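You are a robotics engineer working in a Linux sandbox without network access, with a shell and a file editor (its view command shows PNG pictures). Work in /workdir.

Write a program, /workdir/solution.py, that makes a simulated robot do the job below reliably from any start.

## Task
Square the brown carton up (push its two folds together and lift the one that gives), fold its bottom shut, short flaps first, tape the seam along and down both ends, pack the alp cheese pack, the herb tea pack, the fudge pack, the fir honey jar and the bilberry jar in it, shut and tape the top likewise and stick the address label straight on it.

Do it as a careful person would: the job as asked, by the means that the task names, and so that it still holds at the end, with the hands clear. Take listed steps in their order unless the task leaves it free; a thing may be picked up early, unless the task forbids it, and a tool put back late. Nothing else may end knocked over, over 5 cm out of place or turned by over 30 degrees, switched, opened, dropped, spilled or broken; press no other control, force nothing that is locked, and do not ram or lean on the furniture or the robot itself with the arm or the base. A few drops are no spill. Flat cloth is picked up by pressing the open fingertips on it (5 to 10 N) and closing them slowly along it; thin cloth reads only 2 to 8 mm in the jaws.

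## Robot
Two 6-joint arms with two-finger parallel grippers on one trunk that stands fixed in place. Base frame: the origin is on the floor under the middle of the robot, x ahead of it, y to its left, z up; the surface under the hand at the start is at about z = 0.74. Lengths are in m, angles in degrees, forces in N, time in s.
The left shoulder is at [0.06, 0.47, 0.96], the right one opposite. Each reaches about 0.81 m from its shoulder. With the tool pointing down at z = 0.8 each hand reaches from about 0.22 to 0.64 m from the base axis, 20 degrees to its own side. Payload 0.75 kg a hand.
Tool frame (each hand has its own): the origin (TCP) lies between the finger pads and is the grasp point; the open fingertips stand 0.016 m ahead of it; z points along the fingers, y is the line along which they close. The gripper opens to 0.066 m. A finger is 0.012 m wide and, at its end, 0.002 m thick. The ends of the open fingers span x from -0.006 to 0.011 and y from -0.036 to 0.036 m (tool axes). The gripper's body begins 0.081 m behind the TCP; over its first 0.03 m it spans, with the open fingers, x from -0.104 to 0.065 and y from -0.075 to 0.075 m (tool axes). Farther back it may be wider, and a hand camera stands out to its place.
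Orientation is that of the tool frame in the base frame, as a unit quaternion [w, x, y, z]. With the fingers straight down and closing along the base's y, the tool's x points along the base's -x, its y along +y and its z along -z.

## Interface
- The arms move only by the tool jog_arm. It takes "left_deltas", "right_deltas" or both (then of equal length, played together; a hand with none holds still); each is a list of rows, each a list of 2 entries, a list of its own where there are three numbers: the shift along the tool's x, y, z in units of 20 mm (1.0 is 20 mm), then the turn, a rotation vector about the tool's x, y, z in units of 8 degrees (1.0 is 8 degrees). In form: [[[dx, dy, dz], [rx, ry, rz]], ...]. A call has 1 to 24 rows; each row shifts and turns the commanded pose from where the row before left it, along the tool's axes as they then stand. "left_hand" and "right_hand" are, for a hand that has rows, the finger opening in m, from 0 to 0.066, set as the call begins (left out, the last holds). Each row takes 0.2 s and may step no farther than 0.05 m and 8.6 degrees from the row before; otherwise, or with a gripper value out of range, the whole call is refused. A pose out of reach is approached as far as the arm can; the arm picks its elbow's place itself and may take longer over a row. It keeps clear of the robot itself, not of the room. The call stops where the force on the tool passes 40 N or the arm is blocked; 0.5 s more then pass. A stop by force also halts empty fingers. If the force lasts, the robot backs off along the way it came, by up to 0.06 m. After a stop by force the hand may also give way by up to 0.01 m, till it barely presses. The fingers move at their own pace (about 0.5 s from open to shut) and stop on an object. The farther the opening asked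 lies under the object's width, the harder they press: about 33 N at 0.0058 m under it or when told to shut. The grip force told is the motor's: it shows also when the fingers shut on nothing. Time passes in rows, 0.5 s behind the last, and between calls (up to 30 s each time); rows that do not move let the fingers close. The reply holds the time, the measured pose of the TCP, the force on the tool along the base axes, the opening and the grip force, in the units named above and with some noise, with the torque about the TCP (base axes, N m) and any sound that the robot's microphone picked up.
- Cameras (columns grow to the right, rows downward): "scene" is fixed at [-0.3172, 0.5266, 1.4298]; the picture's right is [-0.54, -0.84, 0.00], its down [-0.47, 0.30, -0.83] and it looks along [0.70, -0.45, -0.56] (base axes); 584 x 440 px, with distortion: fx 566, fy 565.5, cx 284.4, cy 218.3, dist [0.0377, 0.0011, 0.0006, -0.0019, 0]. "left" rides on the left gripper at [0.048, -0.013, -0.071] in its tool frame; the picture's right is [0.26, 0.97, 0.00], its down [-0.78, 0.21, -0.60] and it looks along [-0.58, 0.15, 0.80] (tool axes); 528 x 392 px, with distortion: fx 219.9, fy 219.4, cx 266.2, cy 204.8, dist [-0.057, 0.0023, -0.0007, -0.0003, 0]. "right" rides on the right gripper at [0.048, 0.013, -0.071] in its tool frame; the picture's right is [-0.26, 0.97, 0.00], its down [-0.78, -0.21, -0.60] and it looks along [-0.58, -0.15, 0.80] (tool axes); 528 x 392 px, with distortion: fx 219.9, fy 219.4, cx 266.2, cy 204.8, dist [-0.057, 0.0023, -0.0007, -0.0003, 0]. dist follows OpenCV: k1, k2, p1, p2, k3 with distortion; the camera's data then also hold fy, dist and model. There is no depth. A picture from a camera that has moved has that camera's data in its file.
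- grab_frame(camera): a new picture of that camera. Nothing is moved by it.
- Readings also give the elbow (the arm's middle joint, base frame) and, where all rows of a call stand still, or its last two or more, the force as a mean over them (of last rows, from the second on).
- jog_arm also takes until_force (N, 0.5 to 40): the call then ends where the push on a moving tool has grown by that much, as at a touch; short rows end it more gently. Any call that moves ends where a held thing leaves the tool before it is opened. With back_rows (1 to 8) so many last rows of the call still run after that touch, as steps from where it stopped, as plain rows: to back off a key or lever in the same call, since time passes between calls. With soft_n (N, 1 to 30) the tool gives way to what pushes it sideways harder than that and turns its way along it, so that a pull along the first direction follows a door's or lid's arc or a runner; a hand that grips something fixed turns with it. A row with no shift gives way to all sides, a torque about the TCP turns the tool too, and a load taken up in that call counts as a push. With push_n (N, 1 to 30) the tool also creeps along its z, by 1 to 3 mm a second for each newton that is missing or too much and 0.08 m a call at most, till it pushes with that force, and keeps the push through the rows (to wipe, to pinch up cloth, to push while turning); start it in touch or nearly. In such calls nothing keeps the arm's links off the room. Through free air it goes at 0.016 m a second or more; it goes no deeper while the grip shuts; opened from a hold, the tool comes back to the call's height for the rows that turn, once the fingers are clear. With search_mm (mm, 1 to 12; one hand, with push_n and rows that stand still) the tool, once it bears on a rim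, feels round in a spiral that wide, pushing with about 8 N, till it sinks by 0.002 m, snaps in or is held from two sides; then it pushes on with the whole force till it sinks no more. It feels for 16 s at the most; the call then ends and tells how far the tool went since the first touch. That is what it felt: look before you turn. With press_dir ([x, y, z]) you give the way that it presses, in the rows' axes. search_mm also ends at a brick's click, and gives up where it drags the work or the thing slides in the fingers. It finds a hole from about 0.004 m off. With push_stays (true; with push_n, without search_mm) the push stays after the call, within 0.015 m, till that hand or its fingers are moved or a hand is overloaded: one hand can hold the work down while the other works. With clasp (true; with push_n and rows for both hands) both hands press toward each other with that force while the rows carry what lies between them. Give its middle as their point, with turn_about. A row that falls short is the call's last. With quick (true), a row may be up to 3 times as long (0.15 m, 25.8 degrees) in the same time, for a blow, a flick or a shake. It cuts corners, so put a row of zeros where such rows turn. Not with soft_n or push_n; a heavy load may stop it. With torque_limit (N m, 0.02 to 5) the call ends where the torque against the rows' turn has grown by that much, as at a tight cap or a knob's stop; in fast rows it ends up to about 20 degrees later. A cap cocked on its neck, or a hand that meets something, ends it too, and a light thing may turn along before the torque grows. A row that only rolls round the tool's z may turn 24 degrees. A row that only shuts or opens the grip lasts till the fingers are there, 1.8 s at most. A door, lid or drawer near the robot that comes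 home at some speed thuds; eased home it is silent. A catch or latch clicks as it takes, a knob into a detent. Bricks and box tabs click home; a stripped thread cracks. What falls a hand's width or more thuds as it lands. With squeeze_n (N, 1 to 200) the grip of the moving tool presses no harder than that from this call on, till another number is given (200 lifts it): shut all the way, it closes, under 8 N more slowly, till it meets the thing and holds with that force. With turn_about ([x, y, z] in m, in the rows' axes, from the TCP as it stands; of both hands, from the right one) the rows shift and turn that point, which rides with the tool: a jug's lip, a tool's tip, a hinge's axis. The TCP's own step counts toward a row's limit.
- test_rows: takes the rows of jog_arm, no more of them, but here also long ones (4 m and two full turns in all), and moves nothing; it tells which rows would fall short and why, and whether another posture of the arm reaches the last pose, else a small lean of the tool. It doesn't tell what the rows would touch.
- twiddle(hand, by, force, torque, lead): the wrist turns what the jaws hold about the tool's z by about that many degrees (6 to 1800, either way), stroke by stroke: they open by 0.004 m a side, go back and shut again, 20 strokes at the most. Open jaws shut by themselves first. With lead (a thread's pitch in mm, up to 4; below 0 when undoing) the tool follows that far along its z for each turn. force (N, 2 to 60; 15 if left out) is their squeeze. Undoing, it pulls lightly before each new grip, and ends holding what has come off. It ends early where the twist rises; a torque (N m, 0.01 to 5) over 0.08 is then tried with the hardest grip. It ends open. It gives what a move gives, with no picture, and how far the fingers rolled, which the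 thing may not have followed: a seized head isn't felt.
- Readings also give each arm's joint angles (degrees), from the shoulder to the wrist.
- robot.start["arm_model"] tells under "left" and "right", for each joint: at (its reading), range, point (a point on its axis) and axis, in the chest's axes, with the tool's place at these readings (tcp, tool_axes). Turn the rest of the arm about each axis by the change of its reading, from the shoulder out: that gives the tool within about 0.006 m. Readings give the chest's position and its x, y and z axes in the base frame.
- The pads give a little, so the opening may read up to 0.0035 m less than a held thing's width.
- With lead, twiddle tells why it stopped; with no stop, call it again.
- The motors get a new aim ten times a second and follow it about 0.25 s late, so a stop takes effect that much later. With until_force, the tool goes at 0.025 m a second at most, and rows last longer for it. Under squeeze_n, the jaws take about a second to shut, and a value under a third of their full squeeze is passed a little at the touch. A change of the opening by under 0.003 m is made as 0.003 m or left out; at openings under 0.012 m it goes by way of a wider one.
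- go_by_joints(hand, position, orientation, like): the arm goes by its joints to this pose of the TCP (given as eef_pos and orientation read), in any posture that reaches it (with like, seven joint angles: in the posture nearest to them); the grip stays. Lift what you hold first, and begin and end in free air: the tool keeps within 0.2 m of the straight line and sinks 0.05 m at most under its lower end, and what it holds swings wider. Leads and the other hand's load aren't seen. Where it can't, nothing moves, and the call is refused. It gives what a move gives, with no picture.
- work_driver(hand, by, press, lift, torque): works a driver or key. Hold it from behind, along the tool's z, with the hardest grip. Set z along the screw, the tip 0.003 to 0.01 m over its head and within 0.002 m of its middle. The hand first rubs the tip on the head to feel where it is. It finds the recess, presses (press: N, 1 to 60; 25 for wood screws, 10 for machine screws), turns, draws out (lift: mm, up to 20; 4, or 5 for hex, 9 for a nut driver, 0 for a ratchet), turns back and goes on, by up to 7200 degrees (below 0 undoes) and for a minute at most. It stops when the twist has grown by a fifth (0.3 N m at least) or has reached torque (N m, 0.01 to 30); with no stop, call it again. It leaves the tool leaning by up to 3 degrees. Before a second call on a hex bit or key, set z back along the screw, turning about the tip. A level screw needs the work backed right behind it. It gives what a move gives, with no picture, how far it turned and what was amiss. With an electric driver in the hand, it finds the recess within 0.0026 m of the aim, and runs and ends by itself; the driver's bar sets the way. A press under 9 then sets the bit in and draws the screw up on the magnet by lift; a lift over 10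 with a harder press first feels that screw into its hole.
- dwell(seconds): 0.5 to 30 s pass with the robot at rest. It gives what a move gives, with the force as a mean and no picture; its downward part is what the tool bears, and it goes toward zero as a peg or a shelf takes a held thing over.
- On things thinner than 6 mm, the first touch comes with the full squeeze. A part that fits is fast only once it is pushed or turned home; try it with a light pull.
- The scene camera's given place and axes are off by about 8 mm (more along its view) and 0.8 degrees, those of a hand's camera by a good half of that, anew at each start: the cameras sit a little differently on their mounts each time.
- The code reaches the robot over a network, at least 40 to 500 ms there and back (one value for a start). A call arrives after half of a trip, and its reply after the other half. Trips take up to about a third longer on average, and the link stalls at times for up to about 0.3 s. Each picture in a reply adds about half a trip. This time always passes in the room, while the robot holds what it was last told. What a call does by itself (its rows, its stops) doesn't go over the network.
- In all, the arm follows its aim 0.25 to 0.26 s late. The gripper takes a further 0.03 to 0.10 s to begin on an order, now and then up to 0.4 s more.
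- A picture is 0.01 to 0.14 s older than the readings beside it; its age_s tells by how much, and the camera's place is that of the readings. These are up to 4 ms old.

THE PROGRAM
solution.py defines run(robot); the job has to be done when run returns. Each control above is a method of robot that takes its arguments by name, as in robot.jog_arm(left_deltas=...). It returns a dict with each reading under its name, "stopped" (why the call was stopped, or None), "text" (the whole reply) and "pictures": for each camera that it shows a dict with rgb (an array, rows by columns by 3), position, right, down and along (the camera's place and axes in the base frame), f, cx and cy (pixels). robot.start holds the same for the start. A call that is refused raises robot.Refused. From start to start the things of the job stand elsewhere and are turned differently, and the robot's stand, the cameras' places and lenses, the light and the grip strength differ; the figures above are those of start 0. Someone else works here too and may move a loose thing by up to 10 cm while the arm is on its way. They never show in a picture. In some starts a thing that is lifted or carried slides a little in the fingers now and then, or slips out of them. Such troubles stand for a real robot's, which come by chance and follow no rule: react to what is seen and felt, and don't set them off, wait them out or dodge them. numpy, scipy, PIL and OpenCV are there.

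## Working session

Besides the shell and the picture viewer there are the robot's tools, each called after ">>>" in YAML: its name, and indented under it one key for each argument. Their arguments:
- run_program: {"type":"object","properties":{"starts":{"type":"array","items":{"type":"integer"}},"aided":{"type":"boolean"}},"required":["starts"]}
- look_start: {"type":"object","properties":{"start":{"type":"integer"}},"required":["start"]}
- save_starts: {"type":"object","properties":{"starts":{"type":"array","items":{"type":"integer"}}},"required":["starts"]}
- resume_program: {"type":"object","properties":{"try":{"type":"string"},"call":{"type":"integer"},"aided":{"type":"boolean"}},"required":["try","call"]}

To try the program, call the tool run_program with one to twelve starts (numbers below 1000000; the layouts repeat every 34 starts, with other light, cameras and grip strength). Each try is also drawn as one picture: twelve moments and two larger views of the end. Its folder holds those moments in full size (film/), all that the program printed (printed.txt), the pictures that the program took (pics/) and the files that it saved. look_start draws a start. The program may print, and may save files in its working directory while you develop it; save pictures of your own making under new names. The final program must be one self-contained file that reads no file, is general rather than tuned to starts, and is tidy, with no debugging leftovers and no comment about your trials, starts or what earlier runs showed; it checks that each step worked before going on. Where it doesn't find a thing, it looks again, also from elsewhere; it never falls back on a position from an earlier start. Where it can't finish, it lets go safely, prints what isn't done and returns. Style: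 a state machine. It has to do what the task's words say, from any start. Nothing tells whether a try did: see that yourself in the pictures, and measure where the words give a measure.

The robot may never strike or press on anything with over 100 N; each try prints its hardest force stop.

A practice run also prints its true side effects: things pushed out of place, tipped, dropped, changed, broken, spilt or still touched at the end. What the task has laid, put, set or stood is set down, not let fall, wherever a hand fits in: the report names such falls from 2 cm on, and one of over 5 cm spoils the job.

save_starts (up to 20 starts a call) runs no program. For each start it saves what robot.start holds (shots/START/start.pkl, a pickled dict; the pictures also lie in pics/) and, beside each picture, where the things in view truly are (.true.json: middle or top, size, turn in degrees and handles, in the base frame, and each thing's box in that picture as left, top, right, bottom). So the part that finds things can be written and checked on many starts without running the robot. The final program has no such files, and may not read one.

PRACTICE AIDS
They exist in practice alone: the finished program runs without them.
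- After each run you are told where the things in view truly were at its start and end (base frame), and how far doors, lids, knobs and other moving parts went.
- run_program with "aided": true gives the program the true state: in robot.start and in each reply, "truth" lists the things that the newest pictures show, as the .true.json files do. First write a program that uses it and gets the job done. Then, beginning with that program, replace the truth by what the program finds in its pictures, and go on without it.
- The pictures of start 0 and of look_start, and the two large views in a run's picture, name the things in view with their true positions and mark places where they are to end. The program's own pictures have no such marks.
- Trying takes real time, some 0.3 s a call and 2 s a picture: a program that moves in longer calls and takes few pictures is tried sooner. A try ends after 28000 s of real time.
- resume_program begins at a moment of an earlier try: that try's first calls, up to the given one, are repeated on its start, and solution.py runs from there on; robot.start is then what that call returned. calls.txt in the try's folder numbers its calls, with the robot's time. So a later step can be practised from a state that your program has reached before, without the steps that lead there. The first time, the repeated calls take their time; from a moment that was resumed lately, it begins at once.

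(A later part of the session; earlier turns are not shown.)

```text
truly, at the start (base frame, m): brown carton middle [0.402, 0.043, 0.742], turned -69.0 degrees; alp cheese pack middle [0.471, 0.334, 0.761], turned -125.0 degrees; brown carton inside top [0.356, 0.025, 0.828], turned -69.0 degrees; herb tea pack middle [0.599, 0.166, 0.762], turned 148.0 degrees; fudge pack middle [0.626, 0.328, 0.756], turned -129.0 degrees; fir honey jar middle [0.365, 0.278, 0.764], turned 106.0 degrees; bilberry jar middle [0.624, 0.428, 0.764], turned -74.0 degrees; address label middle [0.46, -0.502, 0.815], turned -110.0 degrees; brown carton front bottom flap middle [0.31, 0.007, 0.742], turned to 0.0 degrees (shut 90.0, open 0.0); brown carton left bottom flap middle [0.301, 0.041, 0.749], turned to 0.0 degrees (shut 90.0, open 0.0); brown carton back bottom flap middle [0.372, -0.151, 0.752], turned to 0.0 degrees (shut 90.0, open 0.0); brown carton left wall middle [0.389, 0.076, 0.749], turned to 2.0 degrees (shut 90.0, open 0.0); brown carton left top flap middle [0.477, 0.11, 0.749], turned to 0.0 degrees (shut 90.0, open 0.0); brown carton back wall middle [0.464, -0.115, 0.752], turned to 178.0 degrees (shut 90.0, open 0.0); brown carton front top flap middle [0.494, 0.079, 0.742], turned to 0.0 degrees (shut 90.0, open 0.0); brown carton back top flap middle [0.556, -0.079, 0.752], turned to 0.0 degrees (shut 90.0, open 0.0)
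truly, at the end (base frame, m): brown carton middle [0.4, 0.057, 0.797], turned -26.0 degrees; address label middle [0.345, -0.057, 0.855], turned 64.0 degrees; label feeder middle [0.484, -0.511, 0.777], turned -110.0 degrees; red tape gun middle [0.53, -0.341, 0.769], turned -1.0 degrees; brown carton back wall middle [0.326, -0.1, 0.797], turned to 90.8 degrees (shut 90.0, open 0.0); brown carton back top flap middle [0.345, -0.061, 0.853], turned to 90.3 degrees (shut 90.0, open 0.0); brown carton right top flap middle [0.434, -0.057, 0.849], turned to 90.0 degrees (shut 90.0, open 0.0); brown carton front top flap middle [0.381, 0.018, 0.853], turned to 90.2 degrees (shut 90.0, open 0.0); brown carton left top flap middle [0.293, 0.013, 0.849], turned to 90.0 degrees (shut 90.0, open 0.0); brown carton right wall middle [0.472, -0.075, 0.797], turned to 89.2 degrees (shut 90.0, open 0.0); brown carton left wall middle [0.254, 0.032, 0.797], turned to 89.2 degrees (shut 90.0, open 0.0)
truly, parts that move: brown carton front bottom flap turns from 90 (shut) to 0 (open) degrees: 0 at the start, 0 to 90.3 on the way, 90 at the end; brown carton left bottom flap turns from 90 (shut) to 0 (open) degrees: 0 at the start, 0 to 148.3 on the way, 89.7 at the end; brown carton back bottom flap turns from 90 (shut) to 0 (open) degrees: 0 at the start, -2.6 to 90.3 on the way, 90 at the end; brown carton left wall turns from 90 (shut) to 0 (open) degrees: 2 at the start, 2 to 135 on the way, 89.2 at the end; brown carton left top flap turns from 90 (shut) to 0 (open) degrees: 0 at the start, -84.2 to 127 on the way, 90 at the end; brown carton back wall turns from 90 (shut) to 0 (open) degrees: 178 at the start, 45 to 178 on the way, 90.8 at the end; brown carton front top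 flap turns from 90 (shut) to 0 (open) degrees: 0 at the start, -87.9 to 90.3 on the way, 90.2 at the end; brown carton back top flap turns from 90 (shut) to 0 (open) degrees: 0 at the start, -84.2 to 90.3 on the way, 90.3 at the end

start 188: the program ran to its end; ended at 1300 s after 761 calls; force stops 0; side effects: none; picture: runs/103_start188/film.png
truly, at the start (base frame, m): brown carton middle [0.406, 0.202, 0.742], turned -105.0 degrees; alp cheese pack middle [0.287, 0.506, 0.761], turned -31.0 degrees; brown carton inside top [0.358, 0.215, 0.828], turned -105.0 degrees; herb tea pack middle [0.595, 0.359, 0.762], turned 116.0 degrees; fudge pack middle [0.412, 0.472, 0.756], turned 167.0 degrees; fir honey jar middle [0.423, 0.58, 0.764], turned -157.0 degrees; bilberry jar middle [0.568, 0.466, 0.764], turned -91.0 degrees; address label middle [0.41, -0.445, 0.815], turned -85.0 degrees; brown carton back wall middle [0.361, 0.038, 0.752], turned to 178.0 degrees (shut 90.0, open 0.0); brown carton back bottom flap middle [0.266, 0.065, 0.752], turned to 0.0 degrees (shut 90.0, open 0.0); brown carton back top flap middle [0.456, 0.012, 0.752], turned to 0.0 degrees (shut 90.0, open 0.0); brown carton front bottom flap middle [0.311, 0.228, 0.742], turned to 0.0 degrees (shut 90.0, open 0.0); brown carton front top flap middle [0.501, 0.176, 0.742], turned to 0.0 degrees (shut 90.0, open 0.0); brown carton left wall middle [0.416, 0.236, 0.749], turned to 2.0 degrees (shut 90.0, open 0.0); brown carton left bottom flap middle [0.324, 0.261, 0.749], turned to 0.0 degrees (shut 90.0, open 0.0); brown carton left top flap middle [0.507, 0.211, 0.749], turned to 0.0 degrees (shut 90.0, open 0.0)
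truly, at the end (base frame, m): brown carton middle [0.391, 0.048, 0.797], turned -25.0 degrees; address label middle [0.339, -0.068, 0.855], turned 64.0 degrees; label feeder middle [0.436, -0.442, 0.777], turned -85.0 degrees; red tape gun middle [0.524, -0.276, 0.769], turned 1.0 degrees; brown carton back wall middle [0.32, -0.11, 0.797], turned to 91.1 degrees (shut 90.0, open 0.0); brown carton back top flap middle [0.338, -0.071, 0.853], turned to 90.2 degrees (shut 90.0, open 0.0); brown carton right top flap middle [0.426, -0.065, 0.849], turned to 89.9 degrees (shut 90.0, open 0.0); brown carton right wall middle [0.466, -0.083, 0.797], turned to 88.9 degrees (shut 90.0, open 0.0); brown carton front top flap middle [0.373, 0.009, 0.853], turned to 90.2 degrees (shut 90.0, open 0.0); brown carton left top flap middle [0.284, 0.003, 0.849], turned to 89.9 degrees (shut 90.0, open 0.0); brown carton back bottom flap middle [0.338, -0.071, 0.742], turned to 90.0 degrees (shut 90.0, open 0.0)
truly, parts that move: brown carton back wall turns from 90 (shut) to 0 (open) degrees: 178 at the start, 45 to 178 on the way, 91.1 at the end; brown carton back bottom flap turns from 90 (shut) to 0 (open) degrees: 0 at the start, -2.5 to 90.3 on the way, 90 at the end; brown carton back top flap turns from 90 (shut) to 0 (open) degrees: 0 at the start, -86.1 to 90.3 on the way, 90.2 at the end; brown carton front bottom flap turns from 90 (shut) to 0 (open) degrees: 0 at the start, 0 to 90.3 on the way, 90 at the end; brown carton front top flap turns from 90 (shut) to 0 (open) degrees: 0 at the start, -82.2 to 90.3 on the way, 90.2 at the end; brown carton left wall turns from 90 (shut) to 0 (open) degrees: 2 at the start, 2 to 135 on the way, 88.9 at the end; brown carton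 left bottom flap turns from 90 (shut) to 0 (open) degrees: 0 at the start, 0 to 147.8 on the way, 89.8 at the end; brown carton left top flap turns from 90 (shut) to 0 (open) degrees: 0 at the start, -87.4 to 127 on the way, 89.9 at the end

start 190: the program ran to its end; ended at 1457 s after 801 calls; force stops 0; side effects: none; picture: runs/103_start190/film.png
truly, at the start (base frame, m): brown carton middle [0.466, 0.204, 0.742], turned -101.0 degrees; alp cheese pack middle [0.271, 0.341, 0.761], turned -90.0 degrees; brown carton inside top [0.417, 0.213, 0.828], turned -101.0 degrees; herb tea pack middle [0.403, 0.4, 0.762], turned -87.0 degrees; fudge pack middle [0.39, 0.507, 0.756], turned -147.0 degrees; fir honey jar middle [0.272, 0.543, 0.764], turned 2.0 degrees; bilberry jar middle [0.531, 0.507, 0.764], turned 172.0 degrees; address label middle [0.416, -0.368, 0.815], turned -81.0 degrees; brown carton back bottom flap middle [0.338, 0.055, 0.752], turned to 0.0 degrees (shut 90.0, open 0.0); brown carton back wall middle [0.435, 0.037, 0.752], turned to 178.0 degrees (shut 90.0, open 0.0); brown carton left bottom flap middle [0.379, 0.256, 0.749], turned to 0.0 degrees (shut 90.0, open 0.0); brown carton front bottom flap middle [0.369, 0.222, 0.742], turned to 0.0 degrees (shut 90.0, open 0.0); red tape gun middle [0.406, -0.166, 0.769], turned 7.0 degrees; brown carton left wall middle [0.473, 0.238, 0.749], turned to 2.0 degrees (shut 90.0, open 0.0); brown carton back top flap middle [0.532, 0.019, 0.752], turned to 0.0 degrees (shut 90.0, open 0.0); brown carton left top flap middle [0.566, 0.221, 0.749], turned to 0.0 degrees (shut 90.0, open 0.0)
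truly, at the end (base frame, m): brown carton middle [0.436, 0.128, 0.797], turned -19.0 degrees; address label middle [0.398, 0.008, 0.855], turned 72.0 degrees; label feeder middle [0.442, -0.363, 0.777], turned -81.0 degrees; brown carton front top flap middle [0.422, 0.087, 0.853], turned to 90.1 degrees (shut 90.0, open 0.0); brown carton left top flap middle [0.336, 0.071, 0.849], turned to 90.0 degrees (shut 90.0, open 0.0); red tape gun middle [0.41, -0.162, 0.769], turned 2.0 degrees; brown carton left wall middle [0.295, 0.084, 0.797], turned to 88.6 degrees (shut 90.0, open 0.0); brown carton back wall middle [0.384, -0.038, 0.797], turned to 91.4 degrees (shut 90.0, open 0.0); brown carton back top flap middle [0.398, 0.003, 0.853], turned to 90.2 degrees (shut 90.0, open 0.0)
truly, parts that move: brown carton back bottom flap turns from 90 (shut) to 0 (open) degrees: 0 at the start, -2.5 to 90.3 on the way, 90 at the end; brown carton back wall turns from 90 (shut) to 0 (open) degrees: 178 at the start, 45 to 178 on the way, 91.4 at the end; brown carton left bottom flap turns from 90 (shut) to 0 (open) degrees: 0 at the start, 0 to 148.1 on the way, 89.7 at the end; brown carton front bottom flap turns from 90 (shut) to 0 (open) degrees: 0 at the start, 0 to 90.3 on the way, 90 at the end; brown carton left wall turns from 90 (shut) to 0 (open) degrees: 2 at the start, 2 to 135 on the way, 88.6 at the end; brown carton back top flap turns from 90 (shut) to 0 (open) degrees: 0 at the start, -83.6 to 90.3 on the way, 90.2 at the end; brown carton left top flap turns from 90 (shut) to 0 (open) degrees: 0 at the start, -85.5 to 127 on the way, 90 at the end; brown carton front top flap turns from 90 (shut) to 0 (open) degrees: 0 at the start, -83.9 to 90.3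 on the way, 90.1 at the end

start 191: the program ran to its end; ended at 1426 s after 881 calls; force stops 0; side effects: none; picture: runs/103_start191/film.png
truly, at the start (base frame, m): brown carton middle [0.369, 0.034, 0.742], turned -83.0 degrees; alp cheese pack middle [0.311, 0.303, 0.761], turned -102.0 degrees; brown carton inside top [0.32, 0.028, 0.828], turned -83.0 degrees; herb tea pack middle [0.435, 0.277, 0.762], turned -81.0 degrees; fudge pack middle [0.556, 0.26, 0.756], turned -19.0 degrees; fir honey jar middle [0.429, 0.395, 0.764], turned 178.0 degrees; bilberry jar middle [0.303, 0.472, 0.764], turned 55.0 degrees; address label middle [0.437, -0.524, 0.815], turned -90.0 degrees; brown carton left wall middle [0.365, 0.069, 0.749], turned to 2.0 degrees (shut 90.0, open 0.0); brown carton front bottom flap middle [0.271, 0.023, 0.742], turned to 0.0 degrees (shut 90.0, open 0.0); brown carton left bottom flap middle [0.271, 0.058, 0.749], turned to 0.0 degrees (shut 90.0, open 0.0); brown carton back wall middle [0.389, -0.135, 0.752], turned to 178.0 degrees (shut 90.0, open 0.0); brown carton back bottom flap middle [0.29, -0.146, 0.752], turned to 0.0 degrees (shut 90.0, open 0.0); brown carton front top flap middle [0.467, 0.046, 0.742], turned to 0.0 degrees (shut 90.0, open 0.0); brown carton left top flap middle [0.459, 0.08, 0.749], turned to 0.0 degrees (shut 90.0, open 0.0); brown carton back top flap middle [0.487, -0.123, 0.752], turned to 0.0 degrees (shut 90.0, open 0.0)
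truly, at the end (base frame, m): brown carton middle [0.393, 0.051, 0.797], turned -27.0 degrees; address label middle [0.335, -0.06, 0.855], turned 63.0 degrees; red tape gun middle [0.417, -0.361, 0.769], turned 0.0 degrees; label feeder middle [0.463, -0.525, 0.777], turned -90.0 degrees; brown carton back wall middle [0.314, -0.104, 0.797], turned to 89.8 degrees (shut 90.0, open 0.0); brown carton back top flap middle [0.333, -0.065, 0.853], turned to 90.2 degrees (shut 90.0, open 0.0); brown carton right top flap middle [0.423, -0.062, 0.849], turned to 90.0 degrees (shut 90.0, open 0.0); brown carton right wall middle [0.462, -0.082, 0.797], turned to 90.2 degrees (shut 90.0, open 0.0); brown carton front top flap middle [0.373, 0.012, 0.853], turned to 90.2 degrees (shut 90.0, open 0.0); brown carton left top flap middle [0.283, 0.009, 0.849], turned to 90.0 degrees (shut 90.0, open 0.0); brown carton back bottom flap middle [0.333, -0.065, 0.742], turned to 90.0 degrees (shut 90.0, open 0.0); brown carton left wall middle [0.245, 0.029, 0.797], turned to 90.2 degrees (shut 90.0, open 0.0)
truly, parts that move: brown carton left wall turns from 90 (shut) to 0 (open) degrees: 2 at the start, 2 to 135 on the way, 90.2 at the end; brown carton front bottom flap turns from 90 (shut) to 0 (open) degrees: 0 at the start, -1.5 to 90.4 on the way, 90 at the end; brown carton left bottom flap turns from 90 (shut) to 0 (open) degrees: 0 at the start, 0 to 139.4 on the way, 89.7 at the end; brown carton back wall turns from 90 (shut) to 0 (open) degrees: 178 at the start, 45 to 178 on the way, 89.8 at the end; brown carton back bottom flap turns from 90 (shut) to 0 (open) degrees: 0 at the start, -2.6 to 90.4 on the way, 90 at the end; brown carton front top flap turns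 from 90 (shut) to 0 (open) degrees: 0 at the start, -84 to 90.3 on the way, 90.2 at the end; brown carton left top flap turns from 90 (shut) to 0 (open) degrees: 0 at the start, -87.6 to 127 on the way, 90 at the end; brown carton back top flap turns from 90 (shut) to 0 (open) degrees: 0 at the start, -84.5 to 90.3 on the way, 90.2 at the end

start 192: the program ran to its end; ended at 1318 s after 800 calls; force stops 0; side effects: none; picture: runs/103_start192/film.png
truly, at the start (base frame, m): brown carton middle [0.328, 0.112, 0.742], turned -76.0 degrees; alp cheese pack middle [0.325, 0.362, 0.761], turned -92.0 degrees; brown carton inside top [0.28, 0.1, 0.828], turned -76.0 degrees; herb tea pack middle [0.451, 0.348, 0.762], turned -125.0 degrees; fudge pack middle [0.576, 0.248, 0.756], turned -133.0 degrees; fir honey jar middle [0.348, 0.476, 0.764], turned -121.0 degrees; bilberry jar middle [0.474, 0.474, 0.764], turned 60.0 degrees; address label middle [0.301, -0.423, 0.815], turned -79.0 degrees; brown carton back wall middle [0.369, -0.053, 0.752], turned to 178.0 degrees (shut 90.0, open 0.0); brown carton back bottom flap middle [0.273, -0.077, 0.752], turned to 0.0 degrees (shut 90.0, open 0.0); brown carton back top flap middle [0.465, -0.03, 0.752], turned to 0.0 degrees (shut 90.0, open 0.0); brown carton left wall middle [0.32, 0.146, 0.749], turned to 2.0 degrees (shut 90.0, open 0.0); brown carton front bottom flap middle [0.232, 0.088, 0.742], turned to 0.0 degrees (shut 90.0, open 0.0); brown carton front top flap middle [0.424, 0.135, 0.742], turned to 0.0 degrees (shut 90.0, open 0.0); brown carton left bottom flap middle [0.228, 0.123, 0.749], turned to 0.0 degrees (shut 90.0, open 0.0); brown carton left top flap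 middle [0.412, 0.168, 0.749], turned to 0.0 degrees (shut 90.0, open 0.0)
truly, at the end (base frame, m): brown carton middle [0.389, 0.054, 0.797], turned -25.0 degrees; address label middle [0.339, -0.059, 0.855], turned -114.0 degrees; label feeder middle [0.327, -0.418, 0.777], turned -79.0 degrees; red tape gun middle [0.425, -0.244, 0.769], turned 1.0 degrees; brown carton back wall middle [0.317, -0.104, 0.797], turned to 91.1 degrees (shut 90.0, open 0.0); brown carton back top flap middle [0.336, -0.065, 0.853], turned to 90.2 degrees (shut 90.0, open 0.0); brown carton right top flap middle [0.424, -0.059, 0.849], turned to 89.9 degrees (shut 90.0, open 0.0); brown carton right wall middle [0.463, -0.077, 0.797], turned to 88.9 degrees (shut 90.0, open 0.0); brown carton front top flap middle [0.37, 0.015, 0.853], turned to 90.2 degrees (shut 90.0, open 0.0); brown carton left top flap middle [0.282, 0.009, 0.849], turned to 89.9 degrees (shut 90.0, open 0.0)
truly, parts that move: brown carton back wall turns from 90 (shut) to 0 (open) degrees: 178 at the start, 45 to 178 on the way, 91.1 at the end; brown carton back bottom flap turns from 90 (shut) to 0 (open) degrees: 0 at the start, -2.5 to 90.3 on the way, 90 at the end; brown carton back top flap turns from 90 (shut) to 0 (open) degrees: 0 at the start, -83.2 to 90.3 on the way, 90.2 at the end; brown carton left wall turns from 90 (shut) to 0 (open) degrees: 2 at the start, 2 to 135 on the way, 88.9 at the end; brown carton front bottom flap turns from 90 (shut) to 0 (open) degrees: 0 at the start, -1.5 to 90.3 on the way, 90 at the end; brown carton front top flap turns from 90 (shut) to 0 (open) degrees: 0 at the start, -83.6 to 90.3 on the way, 90.2 at the end; brown carton left bottom flap turns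 from 90 (shut) to 0 (open) degrees: 0 at the start, 0 to 143.7 on the way, 89.8 at the end; brown carton left top flap turns from 90 (shut) to 0 (open) degrees: 0 at the start, -86.8 to 127 on the way, 89.9 at the end

start 193: the program ran to its end; ended at 1369 s after 780 calls; force stops 0; side effects: none; picture: runs/103_start193/film.png
truly, at the start (base frame, m): brown carton middle [0.418, 0.085, 0.742], turned -90.0 degrees; alp cheese pack middle [0.294, 0.259, 0.761], turned 21.0 degrees; brown carton inside top [0.368, 0.085, 0.828], turned -90.0 degrees; herb tea pack middle [0.342, 0.406, 0.762], turned -75.0 degrees; fudge pack middle [0.574, 0.297, 0.756], turned -161.0 degrees; fir honey jar middle [0.504, 0.48, 0.764], turned 170.0 degrees; bilberry jar middle [0.458, 0.356, 0.764], turned 95.0 degrees; address label middle [0.393, -0.45, 0.815], turned -90.0 degrees; brown carton back bottom flap middle [0.319, -0.085, 0.752], turned to 0.0 degrees (shut 90.0, open 0.0); brown carton back wall middle [0.418, -0.085, 0.752], turned to 178.0 degrees (shut 90.0, open 0.0); brown carton front bottom flap middle [0.319, 0.085, 0.742], turned to 0.0 degrees (shut 90.0, open 0.0); brown carton right bottom flap middle [0.323, -0.12, 0.745], turned to -0.0 degrees (shut 90.0, open 0.0); brown carton left bottom flap middle [0.323, 0.12, 0.749], turned to 0.0 degrees (shut 90.0, open 0.0); brown carton left wall middle [0.418, 0.12, 0.749], turned to 2.0 degrees (shut 90.0, open 0.0); brown carton back top flap middle [0.517, -0.085, 0.752], turned to 0.0 degrees (shut 90.0, open 0.0); brown carton front top flap middle [0.517, 0.085, 0.742], turned to 0.0 degrees (shut 90.0, open 0.0)
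truly, at the end (base frame, m): brown carton middle [0.406, 0.053, 0.797], turned -26.0 degrees; address label middle [0.353, -0.06, 0.855], turned 61.0 degrees; label feeder middle [0.419, -0.45, 0.777], turned -90.0 degrees; red tape gun middle [0.443, -0.291, 0.769], turned 7.0 degrees; brown carton back wall middle [0.332, -0.104, 0.797], turned to 90.7 degrees (shut 90.0, open 0.0); brown carton back top flap middle [0.351, -0.066, 0.853], turned to 90.2 degrees (shut 90.0, open 0.0); brown carton right top flap middle [0.439, -0.061, 0.849], turned to 89.9 degrees (shut 90.0, open 0.0); brown carton right wall middle [0.478, -0.079, 0.797], turned to 89.3 degrees (shut 90.0, open 0.0); brown carton front top flap middle [0.387, 0.014, 0.853], turned to 90.2 degrees (shut 90.0, open 0.0); brown carton left top flap middle [0.298, 0.009, 0.849], turned to 89.9 degrees (shut 90.0, open 0.0); brown carton left wall middle [0.259, 0.027, 0.797], turned to 89.3 degrees (shut 90.0, open 0.0)
truly, parts that move: brown carton back bottom flap turns from 90 (shut) to 0 (open) degrees: 0 at the start, -2.5 to 90.3 on the way, 90 at the end; brown carton back wall turns from 90 (shut) to 0 (open) degrees: 178 at the start, 45 to 178 on the way, 90.7 at the end; brown carton front bottom flap turns from 90 (shut) to 0 (open) degrees: 0 at the start, -0.6 to 90.3 on the way, 90 at the end; brown carton right bottom flap turns from 90 (shut) to 0 (open) degrees: -0 at the start, -0 to 147.8 on the way, 89.7 at the end; brown carton left bottom flap turns from 90 (shut) to 0 (open) degrees: 0 at the start, 0 to 139 on the way, 89.8 at the end; brown carton left wall turns from 90 (shut) to 0 (open) degrees: 2 at the start, 2 to 135 on the way, 89.3 at the end; brown carton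 back top flap turns from 90 (shut) to 0 (open) degrees: 0 at the start, -83.2 to 90.3 on the way, 90.2 at the end; brown carton front top flap turns from 90 (shut) to 0 (open) degrees: 0 at the start, -79.8 to 90.3 on the way, 90.2 at the end
```

```bash
cd /workdir; cat tmp/dry.txt | cut -c1-150 | head -40; grep -E "While|Giving|Not done|EXC" runs/103_*/printed.txt | cut -c1-220; cut -c1-260 runs/103_start182/printed.txt | head -70
```

```text
0 46s drag[  4  -6 -16.] mgun8.5/-16 (35,-5,158 c0.0 s0.0 g0.0) slide (37,-2,155 c0.0 s0.0 g0.0) rgun0.0/-4
1 51s drag[4 0 0.] mgun4.0/0 (35,-6,156 c0.0 s0.0 g0.0) (37,-2,156 c0.1 s0.0 g0.0)
2 47s drag[4 0 8.] mgun4.5/0 slide (39,-6,150 c0.0 s0.0 g0.1) (40,-1,152 c0.2 s0.0 g0.0) (65, 35, 0)
3 35s aside:alp  aside:fudg mgun1.0/-16 (36,-5,154 c0.0 s0.0 g0.0) (37,-2,152 c0.2 s0.0 g0.0) rgun0.0/-12
4 37s drag[ 14  -2 -16.] (35,-5,154 c0.0 s0.0 g0.0) (37,-1,156 c0.0 s0.0 g0.0)
5 56s drag[ 8  0 -8.] mgun3.6/-8 slide (35,-4,155 c0.0 s0.0 g0.0) slide (37,-1,155 c0.0 s0.0 g0.0)
6 48s drag[  2   0 -16.] (39,-6,148 c0.0 s0.0 g0.0) (39,-3,156 c0.0 s0.1 g0.0)
7 35s mgun3.6/-0 (36,-6,156 c0.0 s0.0 g0.0) (37,-2,154 c0.0 s0.0 g0.0) (-75, 45, 0)
8 57s aside:fudg aside:fir  drag[  8   4 -32.] mgun0.0/-16 slide (35,-5,155 c0.0 s0.0 g0.0) (38,-2,160 c0.4 s0.0 g0.0) rgun0.0/-16 (65, 35, 0)
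9 42s drag[ 0  0 -8.] mgun0.0/-8 (35,-4,156 c0.0 s0.0 g0.0) (37,-2,152 c0.2 s0.0 g0.0) rgun0.0/-4
10 49s drag[-2  0  8.] mgun2.0/-16 (37,-6,152 c0.0 s0.0 g0.0) (38,-2,157 c0.0 s0.0 g0.0) rgun0.0/-12
11 37s aside:herb mgun2.2/-8 (35,-5,159 c0.0 s0.0 g0.0) (36,-2,153 c0.3 s0.0 g0.0) rgun0.0/-4
12 54s drag[  8  -2 -16.] mgun3.6/-8 (35,-5,157 c0.0 s0.0 g0.0) (38,-2,152 c0.1 s0.0 g0.0)
13 34s (35,-4,159 c0.3 s0.0 g0.0) (38,-3,155 c0.0 s0.0 g0.0) (65, 35, 0)
14 51s drag[4 0 0.] mgun8.5/-24 (33,-2,157 c0.0 s0.0 g0.0) (36,2,157 c0.9 s0.0 g0.0) rgun1.2/-0
15 52s drag[ 4 -1  0.] mgun4.1/0 (36,-6,153 c0.0 s0.0 g0.0) (36,-2,154 c0.5 s0.0 g0.0)
16 31s aside:fudg mgun1.0/-8 (40,-9,148 c0.0 s0.3 g0.0) (41,-5,154 c0.0 s0.0 g0.0) rgun0.0/-4
17 43s drag[ 2 -1 -8.] mgun4.0/-8 (37,-5,152 c0.0 s0.0 g0.0) (37,-2,156 c0.0 s0.0 g0.0)
18 46s drag[ 6 -4  0.] (34,-5,155 c0.0 s0.0 g0.0) (37,-2,153 c0.0 s0.0 g0.0)
19 41s mgun11.3/-32 slide (39,-6,150 c0.0 s1.4 g0.0) slide (41,-3,150 c0.2 s0.2 g0.0) rgun11.3/-32 (65, 35, 0) slide tgun1.2/8
20 45s mgun8.2/-8 slide (33,-2,158 c0.0 s0.0 g0.0) (37,-3,156 c0.0 s0.0 g0.1) rgun8.2/-8 slide
21 52s drag[  4  -2 -16.] mgun2.0/-8 (34,-5,156 c0.0 s0.0 g0.0) (36,-3,157 c0.3 s0.0 g0.0)
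22 50s drag[ 10  -3 -16.] mgun8.5/-8 (37,-7,150 c0.0 s0.0 g0.0) slide (37,-1,155 c0.0 s0.0 g0.0) (65, 35, 0)
23 47s drag[ 2  0 -8.] (35,-5,158 c0.0 s0.0 g0.0) (37,-2,154 c0.0 s0.0 g0.0)
24 48s drag[4 1 0.] mgun2.0/0 (34,-5,154 c0.0 s0.0 g0.0) (37,-2,157 c0.1 s0.0 g0.0)
25 37s mgun2.2/-0 (34,-4,154 c0.0 s0.0 g0.6) (36,-2,152 c0.5 s0.0 g0.0)
26 35s (35,-5,159 c0.7 s0.0 g0.0) (37,-3,151 c0.2 s0.0 g0.0)
27 52s aside:alp  aside:herb drag[ 8  1 -8.] mgun8.5/-24 (36,-7,153 c0.0 s0.1 g0.0) (37,-2,155 c0.0 s0.0 g0.0) rgun0.0/-12 (-75, 35, 180)
28 52s drag[10  0 -8.] mgun2.8/-8 slide (35,-3,155 c0.0 s0.0 g0.0) (37,-1,158 c0.0 s0.0 g0.0)
29 55s drag[4 0 0.] mgun4.0/-8 (35,-5,154 c0.0 s0.0 g0.0) (37,-2,159 c0.0 s0.0 g0.0) rgun0.0/-8
30 48s aside:alp  drag[ 6  0 -8.] mgun3.6/-8 (35,-5,156 c0.0 s0.0 g0.0) (36,-2,153 c0.1 s0.0 g0.0)
31 49s aside:fudg drag[0 1 8.] slide (37,-6,150 c0.0 s0.0 g0.0) (37,-2,160 c0.1 s0.0 g0.0)
32 55s drag[ 0 -3 16.] mgun8.5/-16 slide (35,-5,155 c0.0 s0.0 g0.0) (38,-3,151 c0.1 s0.0 g0.0) rgun1.2/-0
33 47s drag[ 6 -3  8.] (34,-3,155 c0.0 s0.0 g0.0) (38,-1,157 c0.0 s0.0 g0.0)
runs/103_start180/printed.txt:While trying to square the carton up: a finger came down on the carton.
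runs/103_start180/printed.txt:While trying to take up the goods: the alp cheese pack has been moved.
runs/103_start180/printed.txt:While trying to take up the goods: the alp cheese pack has been moved.
runs/103_start180/printed.txt:While trying to take up the goods: the alp cheese pack is not in the hand.
runs/103_start180/printed.txt:While trying to take up the goods: the alp cheese pack has been moved.
runs/103_start180/printed.txt:While trying to take up the goods: the left arm has no way to get there.
runs/103_start180/printed.txt:Giving up at the carton's top, with 0 of 5 goods packed. Not done: take up the goods, and all that follows it.
runs/103_start181/printed.txt:While trying to pack the goods: the arm stopped: stopped in row 6 (left hand): the held thing left the tool; the commanded pose is now the measured one.
runs/103_start182/printed.txt:While trying to square the carton up: the right arm has no way to get there.
runs/103_start182/printed.txt:While trying to square the carton up: the right arm has no way to get there.
runs/103_start182/printed.txt:While trying to square the carton up: the right arm has no way to get there.
runs/103_start182/printed.txt:While trying to square the carton up: the right arm has no way to get there.
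runs/103_start182/printed.txt:Giving up at the carton's bottom, with 0 of 5 goods packed. Not done: square the carton up, and all that follows it.
runs/103_start183/printed.txt:While trying to stick the label on: a pose was out of reach.
runs/103_start186/printed.txt:While trying to bring the goods within easy reach: the arm stopped: stopped in row 5 (left hand): the held thing left the tool; the commanded pose is now the measured one.
runs/103_start186/printed.txt:While trying to bring the goods within easy reach: the arm stopped: stopped in row 4 (left hand): the held thing left the tool; the commanded pose is now the measured one.
runs/103_start186/printed.txt:While trying to bring the goods within easy reach: the arm stopped: stopped in row 5 (left hand): the held thing left the tool; the commanded pose is now the measured one.
runs/103_start186/printed.txt:While trying to bring the goods within easy reach: the arm stopped: stopped in row 4 (left hand): the held thing left the tool; the commanded pose is now the measured one.
runs/103_start186/printed.txt:While trying to bring the goods within easy reach: the arm stopped: stopped in row 4 (left hand): the held thing left the tool; the commanded pose is now the measured one.
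runs/103_start191/printed.txt:While trying to check the tape: there is not enough tape on the seam.
runs/103_start192/printed.txt:While trying to take up the goods: the bilberry jar has been moved.
[0 0s] survey
[40 53s] gather
[40 53s] make_room
[43 75s] thing tape gun [0.508 -0.426 -0.613] ([0.357, -0.37, 0.769], -1.0)
[47 78s] flat [0.354 -0.057 7.72 ] 0.82
[51 90s] confirm carton [0.001 0 ] 0.61 188
[65 111s] flat [0.421 -0.144 -1.233] 0.93
[65 111s] square
While trying to square the carton up: the right arm has no way to get there.
[65 111s] TROUBLE [('square', 1736), ('choose', 1214), ('ranked', 1210)]
[69 116s] make_room
[72 121s] thing tape gun [0.51 -0.446 8.898] ([0.353, -0.416, 0.769], 9.0)
[76 124s] flat [0.42 -0.145 -1.301] 0.9
[76 124s] square
While trying to square the carton up: the right arm has no way to get there.
[76 124s] TROUBLE [('square', 1736), ('choose', 1214), ('ranked', 1210)]
[80 130s] make_room
[83 134s] thing tape gun [0.51 -0.447 8.934] ([0.353, -0.416, 0.769], 9.0)
[87 137s] flat [0.42 -0.144 -1.277] 0.91
[87 137s] square
While trying to square the carton up: the right arm has no way to get there.
[87 137s] TROUBLE [('square', 1736), ('choose', 1214), ('ranked', 1210)]
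[91 143s] make_room
[94 145s] thing tape gun [0.51 -0.447 8.965] ([0.353, -0.416, 0.769], 9.0)
[98 147s] flat [0.42 -0.144 -1.288] 0.91
[98 147s] square
While trying to square the carton up: the right arm has no way to get there.
[98 147s] TROUBLE [('square', 1736), ('choose', 1214), ('ranked', 1210)]
[102 153s] give_up
Giving up at the carton's bottom, with 0 of 5 goods packed. Not done: square the carton up, and all that follows it.
[104 160s] end
calls 104 real 281s cpu 32s
                                                                                                                                                                                                                                                                    
```

```bash
cd /workdir && grep -n "turn_over" runs/103_start180/printed.txt | head; awk '/\] turn_over/{f=1} f' runs/103_start180/printed.txt | cut -c1-240 | head -90
```

```text
114:[344 536s] turn_over
[344 536s] turn_over
[348 539s] box [0.374 -0.061 0.882] az 154 sh 88 [90 88 91 88] sup 0.88 | true [0.365 -0.055 0.881] az 154 up -1.00 bB90 bW92 fB90 lB90 lW88 rB90 rW88
[348 539s] dict_values([(35, 0, 0), (35, 0, 0)]) 0.22
[353 546s] confirm carton [0 -0] 0.58 270
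[357 553s] slack 0.0013 [0.365 -0.062 0.881] az 157 up -1.00 bB90 bW92 fB90 lB90 lW88 rB90 rW88
[358 554s] slack 0.0017 [0.365 -0.059 0.9 ] az 155 up -1.00 bB90 bW92 fB90 lB90 lW88 rB90 rW88
[359 556s] slack 0.0014 [0.362 -0.021 0.969] az 129 up -1.00 bB90 bW92 fB90 lB90 lW88 rB90 rW88
[362 568s] slack -0.0011 [0.365 -0.018 0.978] az 51 up 1.00 bW92 lB90 lW88 rB90 rW88
[369 578s] box [0.372 -0.022 0.798] az 53 sh 92 [1 4 1 -1] sup 0.92 | true [0.363 -0.015 0.797] az 53 up 1.00 bW92 lB90 lW88 rB90 rW88
[369 578s] align
[373 580s] box [0.371 -0.022 0.798] az 53 sh 93 [2 4 1 -1] sup 0.89 | true [0.363 -0.015 0.797] az 53 up 1.00 bW92 lB90 lW88 rB90 rW88
[375 588s] carry 0 [24, 180]
[380 598s] confirm carton [-0.001 0 ] 0.35 140
[394 626s] box [0.368 -0.026 0.798] az 154 sh 92 [4 1 1 2] sup 0.90 | true [0.361 -0.021 0.797] az 154 up 1.00 bW92 lW88 rB90 rW88
[394 626s] splay
[394 626s] dict_values([(0, 0.35, 0, 270), (0, 0.35, 0, 270)]) 0.64
[399 636s] confirm carton [0.001 0.001] 0.65 242
[402 646s] held [0.358 -0.027 0.797] az 154 up 1.00 bB90 bT-85 bW92 fB90 fT-85 lW88 rW88 [array([-5., -4., 2]), array([-1., 2., -0])]
[404 649s] dict_values([(0, 0.1, 0, 180), (0, -0.1, 0.25, 270)]) 0.39
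[409 658s] confirm carton [-0.001 -0.002] 0.67 255
[414 670s] held [0.355 -0.022 0.797] az 154 up 1.00 bB90 bT-45 bW92 fB90 fT-45 lB90 lT-84 lW88 rB90 rT-84 rW88 [array([2., 1., 1]), array([-2., 2., -0])]
[421 683s] box [0.363 -0.027 0.798] az 153 sh 93 [-44 -47 -45 -46] sup 0.87 | true [0.354 -0.023 0.797] az 154 up 1.00 bT-45 bW92 fT-45 lT-45 lW88 rT-45 rW88
[421 683s] flaps [-46 -46 -43 -43]
[421 683s] box [0.364 -0.027 0.798] az 153 sh 93 [-46 -47 -43 -46] sup 0.86 | true [0.354 -0.023 0.797] az 154 up 1.00 bT-45 bW92 fT-45 lT-45 lW88 rT-45 rW88
[421 683s] pick
[424 689s] thing alp cheese pack False ([0.343, 0.214, 0.761], -106.0)
[427 691s] thing alp cheese pack False ([0.343, 0.214, 0.761], -106.0)
[430 694s] thing alp cheese pack [0.42 0.637 -0.406] ([0.343, 0.214, 0.761], -106.0)
[433 698s] thing alp cheese pack False ([0.343, 0.214, 0.761], -106.0)
[433 698s] alp cheese pack (0, 24, 0)
[437 703s] confirm alp cheese pack [-0 -0] 0.11 188
While trying to take up the goods: the alp cheese pack has been moved.
[437 703s] TROUBLE [('pick', 2608), ('take', 2534), ('approach', 1421)]
[441 709s] pick
[444 711s] thing alp cheese pack False ([0.343, 0.214, 0.761], -106.0)
[450 718s] thing alp cheese pack False ([0.343, 0.214, 0.761], -106.0)
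[456 727s] thing alp cheese pack [0.363 0.341 -93.8 ] ([0.343, 0.214, 0.761], -106.0)
[460 736s] thing alp cheese pack False ([0.343, 0.214, 0.761], -106.0)
[460 736s] alp cheese pack (0, -24, 0)
[464 740s] confirm alp cheese pack [-0 0] 0.06 54
While trying to take up the goods: the alp cheese pack has been moved.
[464 740s] TROUBLE [('pick', 2608), ('take', 2534), ('approach', 1421)]
[468 746s] pick
[471 749s] thing alp cheese pack False ([0.343, 0.214, 0.761], -106.0)
[477 755s] thing alp cheese pack False ([0.343, 0.214, 0.761], -106.0)
[483 763s] thing alp cheese pack [0.686 0.62 -5.333] ([0.343, 0.214, 0.761], -106.0)
[486 767s] thing alp cheese pack False ([0.343, 0.214, 0.761], -106.0)
[486 767s] alp cheese pack (0, -24, 0)
[490 773s] confirm alp cheese pack [0 -0] 0.19 204
While trying to take up the goods: the alp cheese pack is not in the hand.
[493 782s] TROUBLE [('pick', 2608), ('take', 2538), ('check_grip', 2630)]
[498 790s] pick
[501 792s] thing alp cheese pack False ([0.343, 0.214, 0.761], -106.0)
[504 795s] thing alp cheese pack False ([0.343, 0.214, 0.761], -106.0)
[507 797s] thing alp cheese pack [0.362 0.347 -93.782] ([0.343, 0.214, 0.761], -106.0)
[510 802s] thing alp cheese pack False ([0.343, 0.214, 0.761], -106.0)
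[510 802s] alp cheese pack (180, 24, 0)
[514 805s] confirm alp cheese pack [-0 0] 0.06 58
While trying to take up the goods: the alp cheese pack has been moved.
[514 805s] TROUBLE [('pick', 2608), ('take', 2534), ('approach', 1421)]
[518 811s] pick
[521 813s] thing alp cheese pack False ([0.343, 0.214, 0.761], -106.0)
[527 820s] thing alp cheese pack False ([0.343, 0.214, 0.761], -106.0)
[533 829s] thing alp cheese pack [0.729 0.78 -15.687] ([0.343, 0.214, 0.761], -106.0)
[536 834s] thing alp cheese pack False ([0.343, 0.214, 0.761], -106.0)
While trying to take up the goods: the left arm has no way to get there.
[536 834s] TROUBLE [('pick', 2610), ('shift_thing', 2572), ('take', 2528)]
[540 839s] give_up
Giving up at the carton's top, with 0 of 5 goods packed. Not done: take up the goods, and all that follows it.
[542 845s] end
calls 542 real 1170s cpu 89s
                                                                                                                                                                                                                                                
```

```bash
cd /workdir && sed -n 1,127p src/p5_setup.py
```

```text
# ---------------------------------------------------------------- setting the carton up

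PLATE = 0.18                # how far the robot's base plate reaches over the table
STANDING, SITTING = HINGES[1] + FLAP, 0.058     # the height of the carton's middle, on open flaps and on shut ones
BOTTOM_PLACE, TOP_PLACE = vec(0.355, -0.05, 153), vec(0.365, -0.015, 158)
FOLD_TRIES = (-0.002, 14), (-0.004, 19), (0, 19), (-0.003, 24), (-0.001, 24)      # the right finger's height, and the squeeze
RAISED = 72                 # from this angle on the walls can be bent by pressing on their top corner
ROLLS = (0, 180)
FLAP_GRIPS = list(itertools.product(range(-60, 61, 6), ROLLS))
LEG = 0.054                 # how far the tape runs down either end
WALL = END + ROLLER_RADIUS  # where the roller runs along an end
GUN_WEIGHT = 5
GUN_GAP = 0.046             # the opening with which the hand goes round the gun's handle
GUN_DROOP = 51              # the gun turns in the jaws by its own weight, till its handle meets the palm
GUN_BALLS = vec((0, 0, 0.014, 0.016), (0, 0, 0.044, 0.016), (-0.03, 0.015, 0.029, 0.033), (-0.065, 0.03, 0.029, 0.033),
                *[(*(ROLL + 0.025 * heading(a))[:2], 0.029, 0.037) for a in (0, 90, 180, 270)],
                (-0.17, 0.035, 0.015, 0.02), (-0.17, 0.06, 0.015, 0.02))


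def left_fold(flat, shear):
    """Where the left fold is pushed to as the walls rise, which keeps the right one within reach."""
    return FOLD - np.interp(shear, (54, 64, 84), (0, 0.25, 1)) * np.clip(flat[1, 3] + 0.095, 0, 0.125)


def left_at_fold(flat, shear, fold, along, lean, swing, roll):
    """The shut hand's fingertips push the left fold, and the wall just above it once that is steep."""
    axes = leaning(np.interp(shear, (30, 70), (lean, 42)), 90 + swing) @ spin(Z, roll)
    up = np.interp(shear, (42, 54, 74), (0, 0.007, 0.012))
    return flat @ at_tip(vec(along, fold + 0.002 + 0.4 * up - up * cos(shear), up), axes)


def right_at_fold(flat, shear, fold, along, swing, late_swing, roll, lean):
    """The open hand's outer finger bears on the right fold, in the notch that opens between its two walls."""
    axes = leaning(np.interp(shear, (5, 15, 20, 75), (lean, 15, 15, 38)), np.interp(shear, (30, 90), (swing, late_swing)) - 90)
    edge = vec(along, fold - 0.24 - 0.17 * cos(shear), 0.004 + 0.17 * sin(shear))
    return flat @ at_tip(edge + OPEN / 2 * axes[:, 1] * np.sign(axes[2, 1]), axes @ spin(Z, roll))


def fold_ways(flat, lean=15, late_swings=(0,)):
    """For either hand: its way while the carton is squared as a function of its options, those, and its opening.

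    A late swing gives the right hand more reach, but its fingertip then lies across the fold and holds less surely.
    """
    def way(hand, stages):
        return lambda *option: [hand(flat, *stages[0], *option) @ pose(-0.05 * Z)] + [hand(flat, *stage, *option) for stage in stages]

    stages = [(shear, left_fold(flat, shear)) for shear in (2, 30, 54, 64, 84, 110, 137)]
    return [(way(left_at_fold, [(2, FOLD + 0.008)] + stages[:-2]),
             list(itertools.product((0, -0.025, 0.025), (35, 26, 18), (0, -20, 20), ROLLS)), 0),
            (way(right_at_fold, [(0, FOLD - 0.008)] + stages),
             list(itertools.product((0, -0.018, 0.018), (0, -15, 15, -28), late_swings, ROLLS, [lean])), OPEN)]


def carrying(frames, slant, roll):
    """The left hand before the carton's flap at +y, then on it as the carton goes through some frames."""
    grip = pose((0, HALF_WIDTH, HINGES[1] + 0.072), spin(Y, slant) @ axes_from(-Z, Y) @ spin(Z, roll))
    return [frames[0] @ grip @ pose(-0.05 * Z)] + [frame @ grip for frame in frames]


def grip_dislike(slant, _):
    """Slanted far, the gripper's body nudges the flap next to the one it takes."""
    return abs(slant) / 100 + 1.2 * (abs(slant) > 50)


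def standing_up(start, goal, early=0):
    """The frames through which the lying carton is turned onto its end. Some of its turn about the upright may come early."""
    yaw, turn = azimuth(-start[:3, 2]), azimuth(-goal[:3, 1]) - azimuth(-start[:3, 2])
    stages = [(0, 0, 0, 0), (15, 0.1, 0, 0.01), (28, 0.2, 0.07, 0.02), (40, 0.3, 0.15, 0.03), (53, 0.42, 0.3, 0.04),
              (65, 0.55, 0.45, 0.05), (85, 0.8, 0.8, 0.045), (90, 1, 1, 0.035), (90, 1, 1, 0)]
    return [pose((*(start[:2, 3] + moved * (goal - start)[:2, 3]), TABLE + lift + STANDING * sin(pitch) + SIDE * cos(pitch)),
                 spin(Z, yaw + turned * turn + (1 - turned) * early * (pitch > 0)) @ spin(Y, pitch) @ LYING)
            for pitch, moved, turned, lift in stages]


def squared(flat):
    """The frame in which the carton comes to lie as it is squared."""
    centre = carry(flat, (left_fold(flat, 90) - 0.12) * Y)
    return lying((*centre[:2], azimuth(flat[:3, 0])), 90)


def outline(low, high, frame):
    """Points round the foot of a cuboid."""
    sides = np.linspace(vec(*low[:2]), vec(*high[:2]), 15)
    points = [(x, y) for x in sides[:, 0] for y in sides[[0, -1], 1]] + [(x, y) for x in sides[[0, -1], 0] for y in sides[:, 1]]
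    return carry(frame, np.c_[points, np.full(len(points), 0.005)])


def flat_outline(place):
    return outline((-STANDING, -FOLD), (STANDING, FOLD), on_table(*place))


def room(points, blocks):
    return min(block.distance(points).min() for block in blocks)


def effort(move):
    """The trouble of moving a thing over the table."""
    return 0.5 * move.any() + 8 * np.linalg.norm(move * (1, 1, 0.003))


def crowding(outlines, blocks):
    """For each of some outlines, a cost that grows as it comes close to any of some blocks."""
    return 3 * np.maximum(1 - np.min([block.distance(outlines).min(-1) for block in blocks], 0) / 0.03, 0) ** 2


def gun_room(gun):
    """The room that the lying tape gun takes up, with that of the hand that takes it."""
    return gun.blocks + [Block.spanning((-0.225, -0.044, 0), (-0.125, 0.113, 0.2), gun.frame)]


def gun_grip(place, roll=180):
    """The hand round the lying tape gun's handle. In a deeper grip the gun would swing aside when it is pressed on."""
    return on_table(*place) @ pose((-0.196, 0.0345, 0.03), spin(Z, roll) @ DOWN)


def gun_in_hand(droop=GUN_DROOP, shift=(0, 0, 0)):
    grip = np.linalg.inv(on_table(0, 0, 0)) @ gun_grip((0, 0, 0))
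    return pose(vec(0.002, 0, 0.006) + shift, spin(Y, -droop)) @ np.linalg.inv(grip)


def roller_at(along, up, tilt):
    """The gun's frame in the carton's, with its roller over the seam, up above the top, and its handle tilted ahead."""
    return pose((along, 0, TOP + up), spin(Y, tilt) @ np.column_stack([-Z, -X, Y])) @ pose(-ROLLER)
```

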